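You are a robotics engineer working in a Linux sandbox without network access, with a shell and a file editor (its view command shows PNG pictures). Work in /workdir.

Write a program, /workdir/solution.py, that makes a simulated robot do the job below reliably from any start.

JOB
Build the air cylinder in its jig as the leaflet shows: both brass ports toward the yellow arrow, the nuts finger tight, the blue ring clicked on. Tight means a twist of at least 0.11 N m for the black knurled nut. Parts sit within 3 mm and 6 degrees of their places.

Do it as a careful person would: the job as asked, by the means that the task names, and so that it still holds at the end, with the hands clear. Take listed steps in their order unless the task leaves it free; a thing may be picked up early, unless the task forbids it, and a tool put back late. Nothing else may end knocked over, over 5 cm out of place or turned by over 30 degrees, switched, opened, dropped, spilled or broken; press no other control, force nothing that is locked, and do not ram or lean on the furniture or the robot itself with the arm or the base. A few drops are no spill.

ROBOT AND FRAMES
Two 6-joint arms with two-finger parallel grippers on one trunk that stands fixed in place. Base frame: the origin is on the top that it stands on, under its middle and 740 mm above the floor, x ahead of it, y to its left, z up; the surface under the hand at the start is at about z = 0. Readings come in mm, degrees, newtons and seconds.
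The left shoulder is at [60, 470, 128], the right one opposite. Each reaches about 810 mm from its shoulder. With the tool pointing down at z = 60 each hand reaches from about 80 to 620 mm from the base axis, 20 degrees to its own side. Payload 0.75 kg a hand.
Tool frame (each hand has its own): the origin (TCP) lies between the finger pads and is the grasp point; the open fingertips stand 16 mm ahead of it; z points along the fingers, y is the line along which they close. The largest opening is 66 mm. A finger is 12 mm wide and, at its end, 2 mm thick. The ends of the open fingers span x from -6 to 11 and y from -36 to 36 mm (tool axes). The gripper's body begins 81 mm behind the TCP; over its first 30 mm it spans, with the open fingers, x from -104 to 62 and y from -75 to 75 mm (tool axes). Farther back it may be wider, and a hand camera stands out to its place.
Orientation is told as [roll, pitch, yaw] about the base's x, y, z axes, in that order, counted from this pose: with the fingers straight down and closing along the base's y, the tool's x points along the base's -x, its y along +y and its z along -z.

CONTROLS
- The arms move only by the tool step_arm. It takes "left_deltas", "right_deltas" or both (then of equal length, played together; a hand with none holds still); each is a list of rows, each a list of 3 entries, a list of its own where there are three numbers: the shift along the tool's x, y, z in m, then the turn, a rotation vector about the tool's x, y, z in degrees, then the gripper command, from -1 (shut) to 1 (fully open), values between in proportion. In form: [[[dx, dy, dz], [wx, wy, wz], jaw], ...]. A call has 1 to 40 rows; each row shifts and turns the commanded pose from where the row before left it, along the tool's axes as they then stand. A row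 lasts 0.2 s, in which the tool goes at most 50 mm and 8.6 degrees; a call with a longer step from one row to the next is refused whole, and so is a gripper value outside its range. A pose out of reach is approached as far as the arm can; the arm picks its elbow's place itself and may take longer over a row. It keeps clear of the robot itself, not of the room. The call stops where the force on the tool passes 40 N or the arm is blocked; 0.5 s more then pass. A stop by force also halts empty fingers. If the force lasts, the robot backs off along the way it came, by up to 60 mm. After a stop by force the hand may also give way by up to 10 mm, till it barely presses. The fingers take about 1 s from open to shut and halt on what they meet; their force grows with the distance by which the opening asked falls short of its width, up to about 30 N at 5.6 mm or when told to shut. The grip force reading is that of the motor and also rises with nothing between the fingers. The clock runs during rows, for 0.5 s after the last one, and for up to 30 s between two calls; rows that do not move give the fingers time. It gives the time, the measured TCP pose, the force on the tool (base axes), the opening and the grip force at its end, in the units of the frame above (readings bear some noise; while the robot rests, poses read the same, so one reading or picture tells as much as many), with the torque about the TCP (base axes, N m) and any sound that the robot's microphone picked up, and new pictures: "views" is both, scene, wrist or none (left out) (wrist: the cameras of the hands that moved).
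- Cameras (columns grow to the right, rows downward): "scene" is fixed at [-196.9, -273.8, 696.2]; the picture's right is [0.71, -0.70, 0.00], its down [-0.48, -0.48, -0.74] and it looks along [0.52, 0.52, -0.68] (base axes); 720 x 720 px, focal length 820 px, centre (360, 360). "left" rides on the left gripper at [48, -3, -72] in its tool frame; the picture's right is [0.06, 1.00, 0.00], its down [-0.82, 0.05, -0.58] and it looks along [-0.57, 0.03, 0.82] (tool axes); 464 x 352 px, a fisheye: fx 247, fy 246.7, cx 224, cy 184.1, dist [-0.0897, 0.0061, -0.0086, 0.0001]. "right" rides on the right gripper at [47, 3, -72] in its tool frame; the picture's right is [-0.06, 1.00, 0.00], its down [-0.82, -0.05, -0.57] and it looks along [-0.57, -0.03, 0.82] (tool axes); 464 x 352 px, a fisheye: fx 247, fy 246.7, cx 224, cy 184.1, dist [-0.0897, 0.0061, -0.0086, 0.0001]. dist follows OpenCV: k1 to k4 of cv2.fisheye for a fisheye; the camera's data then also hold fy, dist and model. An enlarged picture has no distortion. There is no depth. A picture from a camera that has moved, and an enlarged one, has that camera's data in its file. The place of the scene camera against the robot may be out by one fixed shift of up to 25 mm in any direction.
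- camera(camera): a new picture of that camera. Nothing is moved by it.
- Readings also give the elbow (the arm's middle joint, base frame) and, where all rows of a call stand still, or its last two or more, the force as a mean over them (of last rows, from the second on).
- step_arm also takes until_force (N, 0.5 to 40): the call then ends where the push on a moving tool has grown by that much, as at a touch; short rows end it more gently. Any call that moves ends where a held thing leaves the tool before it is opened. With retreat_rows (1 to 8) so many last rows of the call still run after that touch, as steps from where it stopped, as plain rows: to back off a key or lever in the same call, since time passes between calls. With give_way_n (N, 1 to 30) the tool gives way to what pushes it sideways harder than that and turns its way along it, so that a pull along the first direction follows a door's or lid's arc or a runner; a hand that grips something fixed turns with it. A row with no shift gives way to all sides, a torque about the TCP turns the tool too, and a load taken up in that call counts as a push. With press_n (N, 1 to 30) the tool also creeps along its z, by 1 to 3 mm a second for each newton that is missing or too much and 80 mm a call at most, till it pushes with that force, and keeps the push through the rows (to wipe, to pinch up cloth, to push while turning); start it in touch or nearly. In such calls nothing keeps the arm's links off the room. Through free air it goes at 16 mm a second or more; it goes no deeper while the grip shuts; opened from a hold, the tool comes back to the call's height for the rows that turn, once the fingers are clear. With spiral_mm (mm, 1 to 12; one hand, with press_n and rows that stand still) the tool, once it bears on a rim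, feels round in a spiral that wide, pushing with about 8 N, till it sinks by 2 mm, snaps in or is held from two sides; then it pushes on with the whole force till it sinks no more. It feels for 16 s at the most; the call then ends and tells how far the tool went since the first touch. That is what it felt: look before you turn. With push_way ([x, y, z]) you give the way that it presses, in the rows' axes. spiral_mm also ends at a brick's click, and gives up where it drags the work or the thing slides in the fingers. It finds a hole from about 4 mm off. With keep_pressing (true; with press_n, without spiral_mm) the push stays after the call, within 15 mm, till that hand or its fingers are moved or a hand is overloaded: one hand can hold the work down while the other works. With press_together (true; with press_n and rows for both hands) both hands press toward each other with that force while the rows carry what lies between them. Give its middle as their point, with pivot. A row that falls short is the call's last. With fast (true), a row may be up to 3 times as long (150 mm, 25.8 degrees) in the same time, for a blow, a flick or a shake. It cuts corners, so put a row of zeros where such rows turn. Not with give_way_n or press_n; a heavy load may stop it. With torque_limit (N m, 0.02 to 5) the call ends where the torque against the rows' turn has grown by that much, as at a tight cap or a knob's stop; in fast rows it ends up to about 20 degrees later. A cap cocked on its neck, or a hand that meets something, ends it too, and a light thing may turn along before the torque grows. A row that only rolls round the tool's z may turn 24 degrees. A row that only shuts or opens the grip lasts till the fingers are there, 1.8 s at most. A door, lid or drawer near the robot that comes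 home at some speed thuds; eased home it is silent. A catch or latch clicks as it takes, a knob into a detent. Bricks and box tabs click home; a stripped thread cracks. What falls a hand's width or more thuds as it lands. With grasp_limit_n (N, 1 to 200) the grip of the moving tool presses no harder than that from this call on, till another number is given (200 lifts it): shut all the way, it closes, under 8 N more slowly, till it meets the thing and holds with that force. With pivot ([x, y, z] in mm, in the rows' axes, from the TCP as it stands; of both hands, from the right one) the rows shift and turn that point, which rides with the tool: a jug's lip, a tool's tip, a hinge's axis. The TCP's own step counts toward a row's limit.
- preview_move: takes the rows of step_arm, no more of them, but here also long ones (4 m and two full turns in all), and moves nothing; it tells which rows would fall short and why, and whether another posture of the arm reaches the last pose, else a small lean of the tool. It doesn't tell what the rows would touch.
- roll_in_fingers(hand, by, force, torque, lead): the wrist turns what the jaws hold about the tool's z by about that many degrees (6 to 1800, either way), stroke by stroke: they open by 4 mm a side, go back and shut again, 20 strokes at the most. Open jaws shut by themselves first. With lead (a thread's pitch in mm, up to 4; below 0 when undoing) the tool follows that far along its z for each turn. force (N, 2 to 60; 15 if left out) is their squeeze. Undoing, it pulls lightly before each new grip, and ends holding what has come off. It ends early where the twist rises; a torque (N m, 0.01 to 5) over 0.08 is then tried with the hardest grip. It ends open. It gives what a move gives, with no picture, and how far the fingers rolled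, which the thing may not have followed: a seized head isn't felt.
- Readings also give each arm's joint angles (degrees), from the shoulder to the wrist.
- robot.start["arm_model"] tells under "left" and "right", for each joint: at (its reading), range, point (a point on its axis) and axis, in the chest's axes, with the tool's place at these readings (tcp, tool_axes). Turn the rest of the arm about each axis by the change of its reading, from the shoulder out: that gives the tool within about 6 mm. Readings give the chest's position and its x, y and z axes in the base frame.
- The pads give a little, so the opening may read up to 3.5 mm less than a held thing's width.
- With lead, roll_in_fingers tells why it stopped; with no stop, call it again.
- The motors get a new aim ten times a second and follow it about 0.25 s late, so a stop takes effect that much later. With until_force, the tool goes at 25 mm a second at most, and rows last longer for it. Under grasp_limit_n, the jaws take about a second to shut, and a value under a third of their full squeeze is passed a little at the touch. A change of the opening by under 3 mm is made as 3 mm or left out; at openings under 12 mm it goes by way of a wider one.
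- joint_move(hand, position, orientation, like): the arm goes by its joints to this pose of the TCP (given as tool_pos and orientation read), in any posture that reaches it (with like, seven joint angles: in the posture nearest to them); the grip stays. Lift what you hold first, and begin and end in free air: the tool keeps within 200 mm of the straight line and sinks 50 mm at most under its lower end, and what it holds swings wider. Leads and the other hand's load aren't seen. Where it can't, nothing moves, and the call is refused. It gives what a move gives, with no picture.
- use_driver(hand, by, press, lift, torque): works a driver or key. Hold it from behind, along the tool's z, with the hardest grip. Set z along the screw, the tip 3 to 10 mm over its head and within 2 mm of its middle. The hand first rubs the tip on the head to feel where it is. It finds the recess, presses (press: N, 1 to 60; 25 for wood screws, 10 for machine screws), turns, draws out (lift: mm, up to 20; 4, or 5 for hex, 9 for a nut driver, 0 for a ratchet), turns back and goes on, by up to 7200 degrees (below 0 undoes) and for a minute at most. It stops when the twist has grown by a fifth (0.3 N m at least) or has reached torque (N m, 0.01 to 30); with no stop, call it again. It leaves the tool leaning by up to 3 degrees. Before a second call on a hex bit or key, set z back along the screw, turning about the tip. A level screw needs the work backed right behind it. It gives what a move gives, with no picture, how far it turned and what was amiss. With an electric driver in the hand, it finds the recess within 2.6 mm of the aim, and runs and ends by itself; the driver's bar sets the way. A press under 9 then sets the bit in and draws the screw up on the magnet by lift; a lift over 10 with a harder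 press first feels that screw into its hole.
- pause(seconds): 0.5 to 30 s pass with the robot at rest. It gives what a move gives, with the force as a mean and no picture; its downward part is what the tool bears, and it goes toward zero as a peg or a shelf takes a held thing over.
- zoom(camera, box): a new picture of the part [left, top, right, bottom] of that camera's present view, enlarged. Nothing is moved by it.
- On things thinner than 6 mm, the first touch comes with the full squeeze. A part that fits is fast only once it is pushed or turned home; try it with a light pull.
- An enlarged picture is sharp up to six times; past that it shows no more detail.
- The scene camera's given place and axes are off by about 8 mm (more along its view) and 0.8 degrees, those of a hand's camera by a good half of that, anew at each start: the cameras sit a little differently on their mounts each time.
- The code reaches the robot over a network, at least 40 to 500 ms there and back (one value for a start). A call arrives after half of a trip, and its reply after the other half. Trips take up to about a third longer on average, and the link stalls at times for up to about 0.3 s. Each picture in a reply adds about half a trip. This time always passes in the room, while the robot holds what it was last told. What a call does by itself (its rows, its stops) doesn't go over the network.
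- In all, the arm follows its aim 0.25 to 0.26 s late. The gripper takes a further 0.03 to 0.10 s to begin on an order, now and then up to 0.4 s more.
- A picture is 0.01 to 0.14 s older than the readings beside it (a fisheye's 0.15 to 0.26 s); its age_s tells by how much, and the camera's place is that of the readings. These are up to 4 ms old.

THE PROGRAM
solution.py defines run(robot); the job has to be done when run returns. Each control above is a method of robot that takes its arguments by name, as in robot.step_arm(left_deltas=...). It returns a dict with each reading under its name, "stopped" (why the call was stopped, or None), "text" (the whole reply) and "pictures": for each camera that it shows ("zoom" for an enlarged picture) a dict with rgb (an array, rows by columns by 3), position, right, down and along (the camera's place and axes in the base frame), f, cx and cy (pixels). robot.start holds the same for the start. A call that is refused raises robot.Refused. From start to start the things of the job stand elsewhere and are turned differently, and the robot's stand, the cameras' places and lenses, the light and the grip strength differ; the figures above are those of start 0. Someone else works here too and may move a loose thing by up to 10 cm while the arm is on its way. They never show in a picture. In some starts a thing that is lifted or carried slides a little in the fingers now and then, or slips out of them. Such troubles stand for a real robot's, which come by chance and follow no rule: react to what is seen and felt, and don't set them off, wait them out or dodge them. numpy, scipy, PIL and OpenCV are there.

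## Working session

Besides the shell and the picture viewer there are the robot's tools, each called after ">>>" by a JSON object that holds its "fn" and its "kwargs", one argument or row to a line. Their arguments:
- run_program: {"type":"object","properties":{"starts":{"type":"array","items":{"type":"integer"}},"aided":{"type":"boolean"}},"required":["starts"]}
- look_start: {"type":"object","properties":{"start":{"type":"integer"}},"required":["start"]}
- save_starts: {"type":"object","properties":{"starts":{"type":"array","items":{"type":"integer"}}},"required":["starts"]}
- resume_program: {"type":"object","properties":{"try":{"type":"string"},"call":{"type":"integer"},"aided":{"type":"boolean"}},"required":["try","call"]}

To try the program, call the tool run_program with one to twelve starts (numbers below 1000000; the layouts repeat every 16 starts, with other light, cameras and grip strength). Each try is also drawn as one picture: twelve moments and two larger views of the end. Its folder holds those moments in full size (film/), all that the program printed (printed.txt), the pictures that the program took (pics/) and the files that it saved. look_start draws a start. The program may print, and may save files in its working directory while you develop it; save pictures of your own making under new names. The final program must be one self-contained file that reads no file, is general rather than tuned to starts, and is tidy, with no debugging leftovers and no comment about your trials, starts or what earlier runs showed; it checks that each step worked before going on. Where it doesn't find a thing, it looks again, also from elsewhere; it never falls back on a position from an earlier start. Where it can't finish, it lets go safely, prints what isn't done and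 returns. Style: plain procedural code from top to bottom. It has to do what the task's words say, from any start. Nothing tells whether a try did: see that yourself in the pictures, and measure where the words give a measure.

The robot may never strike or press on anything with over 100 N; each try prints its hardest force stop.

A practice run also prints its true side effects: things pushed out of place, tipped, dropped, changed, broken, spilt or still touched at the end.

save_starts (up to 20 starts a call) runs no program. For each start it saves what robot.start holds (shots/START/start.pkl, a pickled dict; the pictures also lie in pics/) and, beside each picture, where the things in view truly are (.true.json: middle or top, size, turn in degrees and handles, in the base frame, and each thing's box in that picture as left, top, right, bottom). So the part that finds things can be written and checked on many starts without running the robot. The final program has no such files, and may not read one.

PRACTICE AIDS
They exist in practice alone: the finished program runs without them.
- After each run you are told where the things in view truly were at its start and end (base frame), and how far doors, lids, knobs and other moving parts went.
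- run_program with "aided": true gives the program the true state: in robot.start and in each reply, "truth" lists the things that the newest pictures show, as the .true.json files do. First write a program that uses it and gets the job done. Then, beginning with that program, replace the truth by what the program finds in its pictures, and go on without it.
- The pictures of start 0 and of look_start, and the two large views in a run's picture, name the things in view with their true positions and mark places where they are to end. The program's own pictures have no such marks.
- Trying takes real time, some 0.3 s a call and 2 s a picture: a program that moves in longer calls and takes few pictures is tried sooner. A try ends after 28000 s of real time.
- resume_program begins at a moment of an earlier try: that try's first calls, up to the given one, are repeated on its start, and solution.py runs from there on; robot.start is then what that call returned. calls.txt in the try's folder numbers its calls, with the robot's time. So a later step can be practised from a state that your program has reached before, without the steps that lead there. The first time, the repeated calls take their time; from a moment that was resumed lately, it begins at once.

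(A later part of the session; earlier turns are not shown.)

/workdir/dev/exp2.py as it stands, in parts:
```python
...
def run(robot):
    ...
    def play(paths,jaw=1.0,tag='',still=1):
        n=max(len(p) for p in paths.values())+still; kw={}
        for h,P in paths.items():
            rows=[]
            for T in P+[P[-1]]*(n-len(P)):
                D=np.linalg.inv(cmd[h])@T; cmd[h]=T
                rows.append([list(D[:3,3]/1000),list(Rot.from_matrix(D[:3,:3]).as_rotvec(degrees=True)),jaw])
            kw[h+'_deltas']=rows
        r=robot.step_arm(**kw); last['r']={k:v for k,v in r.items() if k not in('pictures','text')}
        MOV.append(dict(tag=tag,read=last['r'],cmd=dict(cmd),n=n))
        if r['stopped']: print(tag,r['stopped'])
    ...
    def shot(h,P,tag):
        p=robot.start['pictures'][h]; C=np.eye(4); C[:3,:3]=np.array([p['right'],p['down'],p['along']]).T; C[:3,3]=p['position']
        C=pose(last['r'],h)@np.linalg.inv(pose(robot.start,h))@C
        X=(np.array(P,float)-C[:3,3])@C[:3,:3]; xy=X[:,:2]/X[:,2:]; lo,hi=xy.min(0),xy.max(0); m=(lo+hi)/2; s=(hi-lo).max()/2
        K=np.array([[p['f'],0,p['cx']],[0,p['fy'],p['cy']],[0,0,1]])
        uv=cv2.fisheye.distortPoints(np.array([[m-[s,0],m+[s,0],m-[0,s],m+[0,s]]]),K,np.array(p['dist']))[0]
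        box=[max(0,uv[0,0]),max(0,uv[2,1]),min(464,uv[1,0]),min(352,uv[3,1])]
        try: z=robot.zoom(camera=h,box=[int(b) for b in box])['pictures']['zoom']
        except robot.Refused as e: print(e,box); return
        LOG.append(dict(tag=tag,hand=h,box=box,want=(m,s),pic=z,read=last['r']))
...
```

```bash
mkdir -p /workdir/src; cd /workdir
cat > src/a_base.py <<'EOF'
"""Builds the tie-rod air cylinder in its jig.

Lengths are in mm and angles in radians unless a name or a remark says otherwise. A pose is a
4 x 4 matrix. A part's frame has its origin in the middle of its foot and its port toward -x.
"""
import itertools
import pickle  #dev
import time  #dev

import cv2
import numpy as np
from scipy.optimize import least_squares
from scipy.spatial import ConvexHull
from scipy.spatial.transform import Rotation

DEG = np.pi / 180
HANDS = ("left", "right")
CORNERS = ((1, 1), (-1, 1), (-1, -1), (1, -1))
inv = np.linalg.inv
norm = np.linalg.norm


class Trouble(Exception):
    """A step did not work out."""


# ---------------------------------------------------------------- poses

def turn(axis, angle):
    """The pose that turns by angle about the x (0), y (1) or z (2) axis."""
    pose = np.eye(4)
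    i, j = (axis + 1) % 3, (axis + 2) % 3
    pose[i, i] = pose[j, j] = np.cos(angle)
    pose[j, i] = np.sin(angle)
    pose[i, j] = -pose[j, i]
    return pose


def at(x=0.0, y=0.0, z=0.0, yaw=0.0):
    pose = turn(2, yaw)
    pose[:3, 3] = x, y, z
    return pose


def nudge(step):
    """The pose given by a shift and a rotation vector."""
    pose = at(*step[:3])
    pose[:3, :3] = cv2.Rodrigues(np.array(step[3:], float))[0]
    return pose


def rotvec(matrix):
    return Rotation.from_matrix(matrix[:3, :3]).as_rotvec()


def offset(pose, origin):
    """Shift and rotation vector that lead from origin to pose, along the base's axes."""
    return np.r_[pose[:3, 3] - origin[:3, 3], rotvec(pose[:3, :3] @ origin[:3, :3].T)]


def carry(pose, points):
    return np.asarray(points, float) @ pose[:3, :3].T + pose[:3, 3]


def yaw_of(pose):
    return np.arctan2(pose[1, 0], pose[0, 0])


def tilt_of(pose):
    return np.arccos(np.clip(pose[2, 2], -1, 1))


def wrap(angle):
    return (angle + np.pi) % (2 * np.pi) - np.pi


def apart(a, b):
    """The level distance between two poses."""
    return norm(a[:2, 3] - b[:2, 3])


def raised(pose, height):
    return at(z=height) @ pose


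DOWN = turn(1, np.pi)


# ---------------------------------------------------------------- arm kinematics

SHOULDER = {"left": np.array([60, 470, 128.1]), "right": np.array([60, -470, 128.1])}
MIRROR = {"left": np.array([-1, 1, 1, -1, 1, -1]), "right": np.ones(6)}
ELBOW_OUT, UPPER_ARM, FOREARM, WRIST_TO_TCP = 59.55, 300.0, 300.0, 199.9
JOINT_LOW = np.array([-170, -95, 22, -120, 15, -170]) * DEG
JOINT_HIGH = np.array([170, 66, 170, 120, 121, 170]) * DEG

# What the readings miss: joint offsets, the shoulder's place and lean, the sag of three joints
# and the camera's seat on the gripper. FLAW_SIZE is how large each usually is.
FLAW_SIZE = np.r_[np.array([1, 1, 1, 2.5, 2.5, 2.5]) * DEG, 8, 8, 8, np.array([.3, .3, .7, .7, .3]) * DEG,
                  4, 4, 4, np.full(3, .4 * DEG)]

ARM = {}    # for each hand: joints, commanded pose, jaws, calibration and load


def forward(hand, q):
    return (at(*SHOULDER[hand], q[0]) @ turn(1, q[1]) @ at(ELBOW_OUT, 0, UPPER_ARM) @ turn(1, q[2])
            @ at(0, 0, FOREARM, q[3]) @ turn(1, q[4]) @ at(0, 0, WRIST_TO_TCP, q[5]))


def inverse(hand, pose):
    """The elbow-up joints for a pose as it would be read, or None if it is too far."""
    wrist = pose[:3, 3] - WRIST_TO_TCP * pose[:3, 2] - SHOULDER[hand]
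    upper, crook = np.hypot(ELBOW_OUT, UPPER_ARM), np.arctan2(ELBOW_OUT, UPPER_ARM)
    cosine = (wrist @ wrist - upper ** 2 - FOREARM ** 2) / (2 * upper * FOREARM)
    if abs(cosine) > 1:
        return None
    bend = np.arccos(cosine)
    waist = np.arctan2(wrist[1], wrist[0])
    shoulder = (np.arctan2(np.hypot(*wrist[:2]), wrist[2]) - crook
                - np.arctan2(FOREARM * np.sin(bend), upper + FOREARM * cosine))
    rest = (turn(2, waist) @ turn(1, shoulder + bend + crook))[:3, :3].T @ pose[:3, :3]
    return np.array([waist, shoulder, bend + crook, np.arctan2(rest[1, 2], rest[0, 2]),
                     np.arccos(np.clip(rest[2, 2], -1, 1)), np.arctan2(rest[2, 1], -rest[2, 0])])


def true_pose(hand, q, flaws=None):
    """Where the tool truly is when the joints read q."""
    flaws = ARM[hand]["flaws"] if flaws is None else flaws
    fore, tool = np.sin(q[1] + q[2]), np.sin(q[1] + q[2] + q[4])
    weight = np.array([.6 * np.sin(q[1] + .2) + .4 * fore + .1 * tool - .7, fore + .25 * tool - 1, tool])
    bent = q + flaws[:6]
    bent[[1, 2, 4]] += flaws[11:14] * weight
    stand = nudge(np.r_[SHOULDER[hand] + flaws[6:9], flaws[9:11], 0]) @ at(*-SHOULDER[hand])
    return stand @ forward(hand, bent)


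def joints_for(hand, pose):
    """The joint readings at which the tool truly is at pose, or None if it is out of reach."""
    flaws = ARM[hand]["flaws"]
    stand = nudge(np.r_[SHOULDER[hand] + flaws[6:9], flaws[9:11], 0]) @ at(*-SHOULDER[hand])
    bent = inverse(hand, inv(stand) @ pose)
    if bent is None:
        return None
    q = bent - flaws[:6]
    for _ in range(3):
        fore, tool = np.sin(q[1] + q[2]), np.sin(q[1] + q[2] + q[4])
        weight = np.array([.6 * np.sin(q[1] + .2) + .4 * fore + .1 * tool - .7, fore + .25 * tool - 1, tool])
        q = bent - flaws[:6]
        q[[1, 2, 4]] -= flaws[11:14] * weight
    return q if (q > JOINT_LOW).all() and (q < JOINT_HIGH).all() else None


def camera_seat(hand, flaws=None):
    """The pose of a hand's camera in its tool frame."""
    flaws = ARM[hand]["flaws"] if flaws is None else flaws
    return at(*flaws[14:17]) @ ARM[hand]["seat"] @ nudge(np.r_[0, 0, 0, flaws[17:20]])


def tool_pose(hand):
    return true_pose(hand, ARM[hand]["q"])


def read_pose(reply, hand):
    pose = at(*reply[hand + "_tool_pos"])
    pose[:3, :3] = Rotation.from_euler("xyz", reply[hand + "_orientation"], degrees=True).as_matrix()
    return pose @ DOWN


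def read_joints(reply, hand):
    """The joint angles, sharpened with the reading of the tool's pose."""
    q = np.delete(reply[hand + "_joint angles"], 2) * MIRROR[hand] * DEG
    pose = forward(hand, q)
    slopes = np.array([offset(forward(hand, q + 1e-5 * unit), pose) / 1e-5 for unit in np.eye(6)]).T
    trust = 1 / np.r_[np.full(3, .12), np.full(3, .045 * DEG)]
    rows = np.vstack([slopes * trust[:, None], np.eye(6) / (.04 * DEG)])
    misses = np.r_[offset(read_pose(reply, hand), pose) * trust, np.zeros(6)]
    return q + np.linalg.lstsq(rows, misses, rcond=None)[0]
EOF
python3 - <<'EOF'
s=open('/workdir/src/a_base.py').read()
a=s.index('def true_pose'); b=s.index('def camera_seat')
s=s[:a]+'''def joint_error(q, flaws):
    """How far the joints truly stand from their readings q."""
    fore, tool = np.sin(q[1] + q[2]), np.sin(q[1] + q[2] + q[4])
    weight = np.array([.6 * np.sin(q[1] + .2) + .4 * fore + .1 * tool - .7, fore + .25 * tool - 1, tool])
    error = flaws[:6].copy()
    error[[1, 2, 4]] += flaws[11:14] * weight
    return error


def stand_error(hand, flaws):
    return nudge(np.r_[SHOULDER[hand] + flaws[6:9], flaws[9:11], 0]) @ at(*-SHOULDER[hand])


def true_pose(hand, q, flaws=None):
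    """Where the tool truly is when the joints read q."""
    flaws = ARM[hand]["flaws"] if flaws is None else flaws
    return stand_error(hand, flaws) @ forward(hand, q + joint_error(q, flaws))


def joints_for(hand, pose):
    """The joint readings at which the tool truly is at pose, or None if it is out of reach."""
    flaws = ARM[hand]["flaws"]
    q = bent = inverse(hand, inv(stand_error(hand, flaws)) @ pose)
    if bent is None:
        return None
    for _ in range(3):
        q = bent - joint_error(q, flaws)
    return q if (q > JOINT_LOW).all() and (q < JOINT_HIGH).all() else None


'''+s[b:]
open('/workdir/src/a_base.py','w').write(s)
EOF
cat > src/b_shapes.py <<'EOF'
# ---------------------------------------------------------------- shapes
# A shape has edges (rows of a point and its tangent), upright tubes whose outline depends on the
# view (x, y, radius, foot, top), and solids that hide what lies behind them: convex blocks (rows
# of planes) and upright rounds (x, y, bore radius, radius, foot, top).

ROD_OUT, ROD_TOP = 22.0, 120.0
PLATE_TOP, CAP_THICK, SPIGOT, BARREL_LONG, PISTON_LONG = 9.3, 24.0, 5.0, 64.0, 123.0
NUT_TALL = 16.0


def line(start, end, count):
    start, way = np.array(start, float), np.subtract(end, start, dtype=float)
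    return np.c_[start + (np.arange(count)[:, None] + .5) / count * way, np.tile(way / norm(way), (count, 1))]


def circle(radius, z, count, x=0.0, y=0.0):
    angle = (np.arange(count) + .5) * 2 * np.pi / count
    cos, sin = np.cos(angle), np.sin(angle)
    return np.c_[x + radius * cos, y + radius * sin, np.full(count, z), -sin, cos, np.zeros(count)]


def outline(corners, count):
    return np.vstack([line(a, b, count) for a, b in zip(corners, corners[1:] + corners[:1])])


def moved(pose, edges):
    return np.c_[carry(pose, edges[:, :3]), edges[:, 3:] @ pose[:3, :3].T]


def fourfold(*edges):
    return np.vstack([moved(turn(2, k * np.pi / 2), np.vstack(edges)) for k in range(4)])


def hull(points):
    return np.unique(ConvexHull(points).equations.round(6), axis=0)


def box(xs, ys, zs):
    return hull(list(itertools.product(xs, ys, zs)))


def shape(edges, tubes=(), blocks=(), rounds=()):
    return {"edges": np.vstack(edges), "tubes": list(tubes), "blocks": list(blocks), "rounds": list(rounds)}


def cap_outline(z):
    return fourfold(line([28.9, -22, z], [28.9, 22, z], 16), circle(6.9, z, 16, 22, 22)[:4])


def cap_block(foot):
    rim = fourfold(circle(7, 0, 8, 22, 22)[:2], line([29, -44, 0], [29, 44, 0], 2))[:, :2]
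    return hull([[x, y, z] for x, y in rim for z in (foot, foot + CAP_THICK)])


def finger_shape(gap):
    edges, blocks = [], []
    for side in (1, -1):
        def point(x, y, z):
            return [x, side * (gap / 2 + y - .1), z]
        edges += [line(point(9.57, 0, 16), point(-.44, 0, 16), 10),
                  line(point(-.44, 0, 16), point(-10.76, 2.86, -14), 20),
                  line(point(9.57, 1.62, 16), point(13.3, 11, -4), 20)]
        blocks.append(hull([point(x, y, 17) for x in (-1.5, 10.5) for y in (0, 3)]
                           + [point(x, y, -64) for x in (-29, 27) for y in (3, 44)]))
    return shape(edges, blocks=blocks)


RODS = [(a * ROD_OUT, b * ROD_OUT) for a, b in CORNERS]
BOLTS = [(a * 45.42, b * 49.45) for a, b in CORNERS]
SHAPES = {
    "jig": shape(
        [outline([[56 * a, 60 * b, PLATE_TOP] for a, b in CORNERS], 24),
         outline([[-40.15, 0, PLATE_TOP], [-54.6, 12.45, PLATE_TOP], [-54.6, -12.45, PLATE_TOP]], 8),
         fourfold(outline([[35.37 + 3.63 * a, 16.28 * b, 17.1] for a, b in CORNERS], 6),
                  line([29.75, -16, 14.9], [29.75, 16, 14.9], 6)),
         *[circle(8.85, 10.9, 18, x, y) for x, y in BOLTS]],
        blocks=[box((-56, 56), (-60, 60), (0, PLATE_TOP))],
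        rounds=[(x, y, 0, 6.5, 0, 16.5) for x, y in BOLTS]),
    "end cap": shape(
        [cap_outline(23.6), cap_outline(0), circle(17.8, 29, 36), circle(19.7, 27, 36),
         *[circle(2.05, ROD_TOP, 8, x, y) for x, y in RODS]],
        tubes=[(x, y, 2.92, CAP_THICK, ROD_TOP - 3) for x, y in RODS],
        blocks=[cap_block(0)],
        rounds=[(0, 0, 0, 19.7, 0, 27)] + [(x, y, 0, 3, 0, ROD_TOP - 1.5) for x, y in RODS]),
    "barrel": shape(
        [circle(22.9, BARREL_LONG - .2, 48), circle(20.4, BARREL_LONG - .2, 48), circle(23, 0, 36)],
        tubes=[(0, 0, 23, 0, BARREL_LONG)],
        rounds=[(0, 0, 20.2, 23, 0, BARREL_LONG)]),
    "piston": shape(
        [circle(18.9, 16.8, 36), circle(7.98, 16.8, 14), circle(4.9, PISTON_LONG, 16),
         *[circle(19.65, z, 24) for z in (2, 4.6, 11.1, 13.7)]],
        tubes=[(0, 0, 19.65, 1, 16), (0, 0, 7.98, 17, 96), (0, 0, 5.5, 109, PISTON_LONG - 2)],
        rounds=[(0, 0, 0, 19.65, 0, 16), (0, 0, 0, 8, 0, 101), (0, 0, 0, 5.5, 0, PISTON_LONG - 1)]),
    "front cap": shape(
        [cap_outline(28.8), cap_outline(SPIGOT), circle(13.8, 32, 28), circle(8.45, 32, 22),
         *[circle(3.46, 29, 12, x, y) for x, y in RODS]],
        blocks=[cap_block(SPIGOT)],
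        rounds=[(0, 0, 0, 13.8, 0, 32)]),
    "ring": shape(
        [circle(13, 0, 30), circle(13, 7.8, 30), circle(8.2, 10.4, 26), circle(8.2, 0, 20)],
        tubes=[(0, 0, 13, 0, 7.8)],
        rounds=[(0, 0, 8.2, 13, 0, 7.8), (0, 0, 8.2, 9.5, 0, 10.2)]),
    "nut": shape(
        [circle(7.9, 15.8, 28), circle(7.9, 3.4, 28), circle(6.5, 0, 20), circle(3.35, NUT_TALL, 16)],
        tubes=[(0, 0, 7.9, 3.4, NUT_TALL)],
        rounds=[(0, 0, 0, 7.9, 3.4, NUT_TALL), (0, 0, 0, 6.5, 0, NUT_TALL)]),
}


def hidden(points, eye, solid):
    """Which points a shape hides from the eye; all are given in the shape's frame."""
    skin = .35
    ray = eye - points
    ray /= norm(ray, axis=1)[:, None]
    ray[np.abs(ray) < 1e-9] = 1e-9
    hit = np.zeros(len(points), bool)
    for planes in solid["blocks"]:
        closing = ray @ planes[:, :3].T + 1e-12
        reach = -(points @ planes[:, :3].T + planes[:, 3] + skin) / closing
        hit |= np.where(closing < 0, reach, 0).max(1).clip(0) < np.where(closing > 0, reach, np.inf).min(1)
    level = (ray[:, :2] ** 2).sum(1)
    for x, y, bore, radius, foot, top in solid["rounds"]:
        ends = (np.array([[foot + skin], [top - skin]]) - points[:, 2]) / ray[:, 2]
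        beside = points[:, :2] - [x, y]
        nearest = -(beside * ray[:, :2]).sum(1) / level
        miss = (beside ** 2).sum(1) / level - nearest ** 2
        half = np.sqrt(((radius - skin) ** 2 / level - miss).clip(0))
        enter, leave = np.maximum(ends.min(0), nearest - half).clip(0), np.minimum(ends.max(0), nearest + half)
        inner = np.sqrt(((bore + skin) ** 2 / level - miss).clip(0)) if bore else -np.inf
        hit |= (enter < leave) & ((enter < nearest - inner) | (leave > nearest + inner))
    return hit


def seen_edges(solid, pose, eye, others=()):
    """The edges of a shape, in its frame, that the eye can see past the other (shape, pose) pairs."""
    local = carry(inv(pose), eye)
    edges = [solid["edges"]]
    for x, y, radius, foot, top in solid["tubes"]:
        toward = np.arctan2(local[1] - y, local[0] - x)
        half = np.arccos(min(1, radius / (np.hypot(local[0] - x, local[1] - y) + 1e-9)))
        for angle in (toward + half, toward - half):
            side = [x + radius * np.cos(angle), y + radius * np.sin(angle)]
            edges.append(line(side + [foot], side + [top], int(3 + (top - foot) / 6)))
    edges = np.vstack(edges)
    edges = edges[~hidden(edges[:, :3], local, solid)]
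    for other, place in others:
        back = inv(place)
        edges = edges[~hidden(carry(back @ pose, edges[:, :3]), carry(back, eye), other)]
    return edges
EOF
cat > src/c_vision.py <<'EOF'
# ---------------------------------------------------------------- pictures

def camera_pose(data):
    pose = at(*data["position"])
    pose[:3, :3] = Rotation.from_matrix(np.array([data["right"], data["down"], data["along"]]).T).as_matrix()
    return pose


def enlarge(robot, hand, left, top, right, bottom):
    """An enlarged picture of a part of a hand camera's view, with the arm's state at that time."""
    lens = robot.start["pictures"][hand]
    height, width = lens["rgb"].shape[:2]
    left, top = int(np.clip(left, 0, width - 24)), int(np.clip(top, 0, height - 24))
    window = [left, top, int(np.clip(right, left + 24, width)), int(np.clip(bottom, top + 24, height))]
    data = robot.zoom(camera=hand, box=window)["pictures"]["zoom"]
    picture = {"hand": hand, "q": ARM[hand]["q"], "gap": ARM[hand]["gap"], "rgb": np.asarray(data["rgb"]),
               "f": data["f"], "centre": np.array([data["cx"], data["cy"]]) - .5}
    SHOTS.append({k: v for k, v in picture.items()} | {"held": ARM[hand]["held"], "t": DEV.get("t")})  #dev
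    picture["id"] = len(SHOTS) - 1  #dev
    picture["log"] = cv2.GaussianBlur(np.log(picture["rgb"].astype(np.float32) + 20), (0, 0), .7)
    return locate(picture)


def locate(picture):
    """Works out the places of a picture's camera and fingers with the present calibration."""
    tool = true_pose(picture["hand"], picture["q"])
    picture["camera"] = tool @ camera_seat(picture["hand"])
    picture["eye"] = picture["camera"][:3, 3]
    picture["tool"] = tool
    picture["fingers"] = (finger_shape(picture["gap"]), tool)
    return picture


def photograph(robot, hand, points):
    """An enlarged picture that just holds these points."""
    lens = robot.start["pictures"][hand]
    local = carry(inv(tool_pose(hand) @ camera_seat(hand)), points)
    flat = (local[:, :2] / local[:, 2:].clip(1)).clip(-1.3, 1.3)
    middle, half = (flat.min(0) + flat.max(0)) / 2, max(np.ptp(flat, axis=0).max() / 2, .155)
    matrix = np.array([[lens["f"], 0, lens["cx"]], [0, lens["fy"], lens["cy"]], [0, 0, 1]])
    cross = middle + half * np.array([[[-1, 0], [0, -1], [1, 0], [0, 1]]])
    pixels = cv2.fisheye.distortPoints(cross, matrix, np.array(lens["dist"], float))[0]
    window = np.array([pixels[0, 0], pixels[1, 1], pixels[2, 0], pixels[3, 1]])
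    for _ in range(4):
        corners = np.array([[[window[i], window[j]] for i in (0, 2) for j in (1, 3)]])
        shown = cv2.fisheye.undistortPoints(corners, matrix, np.array(lens["dist"], float))[0]
        excess = np.r_[shown.min(0) - middle + half, shown.max(0) - middle - half].clip(-.3, .3)
        window -= .4 * lens["f"] * np.r_[excess[:2].clip(max=0), excess[2:].clip(min=0)] / (1 + middle @ middle)
    return enlarge(robot, hand, *window)


def around(pose, radius, foot, top):
    """Points that enclose an upright round."""
    return carry(pose, np.vstack([circle(radius, z, 8)[:, :3] for z in (foot, top)]))


def project(picture, points):
    local = (points - picture["eye"]) @ picture["camera"][:3, :3]
    return local[..., :2] / local[..., 2:].clip(1) * picture["f"] + picture["centre"]


def inside(picture, pixels, border=3):
    return ((pixels > border) & (pixels < np.array(picture["rgb"].shape[1::-1]) - 1 - border)).all(-1)


def sample(image, pixels):
    """An image's values at a table of pixels."""
    return cv2.remap(image, pixels.astype(np.float32), None, cv2.INTER_LINEAR, borderMode=cv2.BORDER_REPLICATE)


def colours(picture):
    """Masks of the green top and of blue, yellow, black and white things in a picture."""
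    if "colours" not in picture:
        rgb = cv2.GaussianBlur(picture["rgb"].astype(np.float32), (0, 0), 1) + 4
        red, green, blue = np.log(rgb).transpose(2, 0, 1)
        likely = (2 * green - red - blue > .2) & (green > red) & (green > np.log(35))
        if likely.sum() < 500:
            likely = green > 0
        top = [np.median(channel[likely]) for channel in (red, green, blue)]
        red, green, blue = red - top[0], green - top[1], blue - top[2]
        picture["colours"] = {
            "green": (np.abs(green - red) < .16) & (np.abs(green - blue) < .16) & (np.abs(green + .1) < .6),
            "blue": (blue - green > .33) & (blue - red > .42),
            "yellow": (red - blue > .45) & (red - green > .25) & (red > -.4),
            "black": (green < -.6) & (blue - red < .4),
            "white": (red - green > .13) & (blue - green > .04) & (green > .15)}
    return picture["colours"]


def shows(picture, colour, points):
    """For each point, whether the picture has that colour there."""
    pixels = project(picture, np.asarray(points, float))
    within = inside(picture, pixels)
    index = np.where(within[..., None], pixels, 0).round().astype(int)
    return colours(picture)[colour][index[..., 1], index[..., 0]] & within


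def in_view(picture, points, others=()):
    """For each point, whether it is in the picture and not behind the fingers or the other shapes."""
    seen = inside(picture, project(picture, points))
    for solid, pose in (picture["fingers"], *others):
        back = inv(pose)
        seen[seen] = ~hidden(carry(back, points[seen]), carry(back, picture["eye"]), solid)
    return seen


# ---------------------------------------------------------------- fitting shapes to pictures

def edge_normals(picture, edges):
    """Where edges fall in a picture, and which way is across them."""
    pixels = project(picture, edges[:, :3])
    along = project(picture, edges[:, :3] + .05 * edges[:, 3:]) - pixels
    return pixels, along[:, ::-1] * [1, -1] / (norm(along, axis=1)[:, None] + 1e-9)


def nearest_edges(picture, pixels, normals, reach):
    """How far along each normal the likeliest edge of the picture lies, and how clear it is."""
    steps = np.arange(-reach - 1, reach + 1.01, .5)
    ladder = pixels[:, None] + steps[:, None] * normals[:, None]
    aside = normals[:, None, ::-1] * [1, -1]
    profile = sum(sample(picture["log"], ladder + k * aside) for k in (-1.5, 0, 1.5)) / 3
    slope = norm(profile[:, 2:] - profile[:, :-2], axis=2)
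    before, peak, after, steps = slope[:, :-2], slope[:, 1:-1], slope[:, 2:], steps[2:-2]
    merit = ((peak >= before) & (peak > after) & (peak > .04)) * np.sqrt(peak) * np.exp(-1.2 * (steps / reach) ** 2)
    best = np.arange(len(pixels)), merit.argmax(1)
    fine = .25 * (before[best] - after[best]) / np.minimum(before[best] - 2 * peak[best] + after[best], -1e-9)
    return steps[best[1]] + fine.clip(-.5, .5), np.minimum(peak[best] / .15, 1) * (merit[best] > 0)


def fit(solid, pose, pictures, doubt, others=(), reach=2.5):
    """Moves a shape from pose till its edges lie on those of the pictures.

    doubt is how far the pose may be off, along and about its own axes; reach is how far an edge is
    sought at first. Gives the pose and the share of the edges in view that were found.
    """
    first, doubt = pose, np.maximum(doubt, 1e-6)
    for span in np.geomspace(reach, .25, 10):
        weights = np.diag(1 / doubt ** 2)
        pull = -weights @ offset(inv(first) @ pose, np.eye(4))
        found = []
        for picture in pictures:
            screens = others if solid is picture["fingers"][0] else (picture["fingers"], *others)
            edges = seen_edges(solid, pose, picture["eye"], screens)
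            edges = edges[inside(picture, project(picture, carry(pose, edges[:, :3])))]
            if len(edges) < 6:
                continue
            pixels, normals = edge_normals(picture, moved(pose, edges))
            scale = picture["f"] / np.median(carry(inv(picture["camera"]) @ pose, edges[:, :3])[:, 2])
            width = max(2.0, round(span * scale))
            miss, clear = nearest_edges(picture, pixels, normals, width)
            slopes = np.array([((project(picture, carry(pose @ nudge(1e-4 * unit), edges[:, :3])) - pixels)
                                * normals).sum(1) / 1e-4 for unit in np.eye(6)]).T
            trust = clear / (1 + (miss / (.4 * width)) ** 2) / width ** 2
            weights += slopes.T @ (slopes * trust[:, None])
            pull += slopes.T @ (trust * miss)
            found += list((clear > 0) & (np.abs(miss) < max(1, .25 * scale)))
            picture["marks"] = (pixels, (clear > 0) & (np.abs(miss) < max(1, .25 * scale)))  #dev
        pose = pose @ nudge(np.linalg.solve(weights, pull))
    dev_marks(pictures)  #dev
    return pose, sum(found) / max(len(found), 25)


def doubts(level, height, tilt, yaw):
    """A pose's doubt from sizes in mm and degrees."""
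    return np.array([level, level, height, tilt * DEG, tilt * DEG, yaw * DEG])


def edge_maps(picture, blur):
    """For eight directions, how much like an edge across that direction each pixel looks."""
    if ("edges", blur) not in picture:
        soft = cv2.GaussianBlur(picture["log"], (0, 0), blur)
        dx, dy = cv2.Sobel(soft, -1, 1, 0) * blur / 8, cv2.Sobel(soft, -1, 0, 1) * blur / 8
        slopes = np.array([norm(dx * np.cos(a) + dy * np.sin(a), axis=2) for a in np.arange(8) * np.pi / 8])
        picture["edges", blur] = ((slopes - np.roll(slopes, 4, axis=0)) / (slopes.max(0) + .04)).astype(np.float32)
    return picture["edges", blur]


def likeness(solid, pose, shifts, picture, step, others=()):
    """How well a shape's edges match a picture at each of these shifts of pose, step mm apart."""
    middle = at(*shifts.mean(0)) @ pose
    edges = moved(pose, seen_edges(solid, middle, picture["eye"], (picture["fingers"], *others)))
    if len(edges) < 12:
        return np.zeros(len(shifts))
    normals = edge_normals(picture, moved(at(*shifts.mean(0)), edges))[1]
    facing = np.round(np.arctan2(normals[:, 1], normals[:, 0]) / np.pi * 8).astype(int) % 8
    scale = picture["f"] / norm(middle[:3, 3] - picture["eye"])
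    maps = edge_maps(picture, float(np.clip(round(.4 * step * scale), 1, 5)))
    pixels = project(picture, edges[:, :3] + shifts[:, None])
    within = inside(picture, pixels)
    index = np.where(within[..., None], pixels, 0).round().astype(int)
    total = (maps[facing, index[..., 1], index[..., 0]] * within).sum(1)
    return total / np.maximum(within.sum(1), .4 * len(solid["edges"]))


def grid(*axes):
    return np.array(np.meshgrid(*axes, indexing="ij"), float).reshape(len(axes), -1).T


def seek(solid, pose, picture, level, height=0.0, yaws=(0,), others=()):
    """The pose within so many mm, and turned by one of yaws (degrees), that looks most like the picture."""
    step = max(level / 10, .5)
    across = np.arange(-level, level + .01, step)
    shifts = grid(across, across, np.arange(-height, height + .01, 2 * step) if height else [0])
    turned = [pose @ turn(2, yaw * DEG) for yaw in yaws]
    merits = np.array([likeness(solid, start, shifts, picture, step, others) for start in turned])
    which, where = np.unravel_index(merits.argmax(), merits.shape)
    return at(*shifts[where]) @ turned[which]
EOF
cat > src/d_motion.py <<'EOF'
# ---------------------------------------------------------------- moving the arms
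# Each joint sticks until its command leads it by about SLACK. Commands are therefore worked out
# joint by joint: a moving joint is led by its slack, and a brief shiver centres it.

SLACK = np.array([.27, .7, .6, .32, .27, .27]) * DEG
SHIVER = (1.2, -1.2, 1.2, -1.2, 1, -1, .6, 0)
WIDEST = 66.0


def take_readings(reply, anew=()):
    """Notes a reply's readings; the hands in anew are now commanded to where they stand."""
    DEV["t"] = reply["time"]  #dev
    DEV["reply"] = reply  #dev
    for hand in HANDS:
        arm = ARM[hand]
        arm["q"], arm["gap"] = read_joints(reply, hand), reply[hand + "_finger_gap"]
        arm["force"] = np.array(reply[hand + "_contact_force"])
        if hand in anew:
            arm["command"] = forward(hand, arm["q"])


def wake(robot):
    for hand in HANDS:
        seat = inv(read_pose(robot.start, hand)) @ camera_pose(robot.start["pictures"][hand])
        seat[:3, 3] = 47.5, -3 if hand == "left" else 3, -72
        ARM[hand] = {"seat": seat, "flaws": np.zeros(len(FLAW_SIZE)), "jaw": 1.0, "held": None,
                     "bias": np.zeros(6), "lead": np.zeros(6)}
    take_readings(robot.start, HANDS)


def command(robot, hand, poses, **options):
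    """Plays commanded poses, one a row, and gives the reply."""
    arm, rows = ARM[hand], []
    for pose in poses:
        step = offset(inv(arm["command"]) @ pose, np.eye(4))
        parts = int(max(norm(step[:3]) / 48, norm(step[3:]) / (8.4 * DEG))) + 1
        for k in range(parts):
            shift = nudge(step * k / parts)[:3, :3].T @ step[:3] / parts
            rows.append([(shift / 1000).tolist(), (step[3:] / parts / DEG).tolist(), arm["jaw"]])
        arm["command"] = pose
    for first in range(0, len(rows), 40):
        reply = robot.step_arm(**{hand + "_deltas": rows[first:first + 40]}, **options)
        take_readings(reply, [hand] if reply["stopped"] or "press_n" in options else [])
        dev_call(hand, reply, options)  #dev
        if reply["stopped"]:
            break
    return reply


def between(start, end, pace):
    """Poses on the straight way from start to end, pace mm or a like turn apart."""
    step = offset(end, start)
    count = int(max(norm(step[:3]) / pace, norm(step[3:]) / (7.5 * DEG))) + 1
    poses = []
    for k in range(1, count + 1):
        pose = nudge(np.r_[start[:3, 3] + step[:3] * k / count, step[3:] * k / count])
        pose[:3, :3] = pose[:3, :3] @ start[:3, :3]
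        poses.append(pose)
    return poses


def follow(robot, hand, joints, shiver=False, **options):
    """Leads the arm through a list of joint angles and gives the reply."""
    arm, poses = ARM[hand], []
    last, lead = arm["q"], arm["lead"]
    for q in joints:
        lead = (lead + (q - last) / (.25 * DEG)).clip(-1, 1)
        poses.append(forward(hand, q + arm["bias"] + lead * SLACK))
        last = q
    if shiver:
        poses += [forward(hand, last + arm["bias"] + k * SLACK) for k in SHIVER]
    arm["lead"] = lead * (not shiver)
    return command(robot, hand, poses, **options)


def glide(robot, hand, goal, pace=12.0, shiver=False, **options):
    """Moves the tool straight to a true pose and gives the reply."""
    joints = [joints_for(hand, pose) for pose in between(tool_pose(hand), goal, pace)]
    if joints[-1] is None:
        raise Trouble(f"the {hand} hand cannot reach that far")
    return follow(robot, hand, [q for q in joints if q is not None], shiver, **options)


def freely(reply):
    """Makes sure that a move through free air came to its end."""
    if reply["stopped"]:
        raise Trouble("a move was stopped: " + reply["stopped"])


def settle(robot, hand, goal, level, height=1.5, tip=(0, 0, 16), tries=7):
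    """Corrects the command till the point tip of the tool is that near its goal; gives the level miss."""
    arm, wanted = ARM[hand], joints_for(hand, goal)
    if wanted is None:
        raise Trouble(f"the {hand} hand cannot reach that far")
    for attempt in range(tries + 1):
        miss = carry(tool_pose(hand), tip) - carry(goal, tip)
        lean = norm(offset(tool_pose(hand), goal)[3:])
        ease = 1 + .08 * attempt
        if attempt == tries or (norm(miss[:2]) < level * ease and abs(miss[2]) < height * ease and lean < DEG):
            dev_print("   settle", hand, attempt, miss.round(2), round(lean / DEG, 2))  #dev
            return norm(miss[:2])
        freely(follow(robot, hand, [wanted], shiver=True) if arm["lead"].any() and not attempt
               else centre(robot, hand, wanted, 1 if attempt < 2 else .6))


def centre(robot, hand, wanted, gain):
    ARM[hand]["bias"] = (ARM[hand]["bias"] + gain * (wanted - ARM[hand]["q"])).clip(-4 * DEG, 4 * DEG)
    return command(robot, hand, [forward(hand, wanted + ARM[hand]["bias"] + k * SLACK) for k in SHIVER])


def set_jaws(robot, hand, gap, **options):
    """Opens or shuts the fingers to a gap and gives the gap that they came to."""
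    ARM[hand]["jaw"] = float(np.clip(2 * gap / WIDEST - 1, -1, 1))
    command(robot, hand, [ARM[hand]["command"]] * 2, **options)
    return ARM[hand]["gap"]
EOF
cat > src/dev_hooks.py <<'EOF'
SHOTS, DEV = [], {}
np.set_printoptions(suppress=True, linewidth=200)
def dev_print(*a): print(f"[{DEV.get('t',0):.0f}]", *a)
def dev_marks(pictures):
    for p in pictures:
        if "marks" in p and "id" in p and p["id"] < len(SHOTS): SHOTS[p["id"]].setdefault("marks", []).append(p.pop("marks"))
def dev_call(hand, reply, options):
    if reply["stopped"] or options:
        extra = [l for l in reply["text"].split("\n") if not l.startswith(("left_", "right_", "chest", "time"))]
        dev_print("   call", hand, options, "F", reply[hand + "_contact_force"], "gap", reply[hand + "_finger_gap"], tool_pose(hand)[:3, 3].round(1), " | ".join(extra))
def dev_save(extra=None):
    shots = [dict(s, rgb=cv2.imencode(".png", s["rgb"])[1]) for s in SHOTS]
    pickle.dump(dict(shots=shots, arm=ARM, world=globals().get("WORLD"), dev={k: v for k, v in DEV.items() if k != "reply"}, extra=extra), open("log.pkl", "wb"))
EOF
cat > dev/build.py <<'EOF'
"""build.py final | dev [extra.py] : concatenates src/[a-z]_*.py into solution.py"""
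import sys, glob, re
def source(mode, extra=None):
    parts=[open(f).read().rstrip('\n') for f in sorted(glob.glob('/workdir/src/[a-z]_*.py'))]
    if mode=='dev':
        parts.append(open('/workdir/src/dev_hooks.py').read())
        if extra: parts.append(open(extra).read())
        return '\n\n\n'.join(parts)
    s='\n\n\n'.join(parts)
    return '\n'.join(l for l in s.split('\n') if not l.rstrip().endswith('#dev'))+'\n'
if __name__=='__main__':
    s=source(sys.argv[1],sys.argv[2] if len(sys.argv)>2 else None); compile(s,'solution.py','exec'); open('/workdir/solution.py','w').write(s); print(len(s.split('\n')),'lines')
EOF
```

```text
(no output)
```

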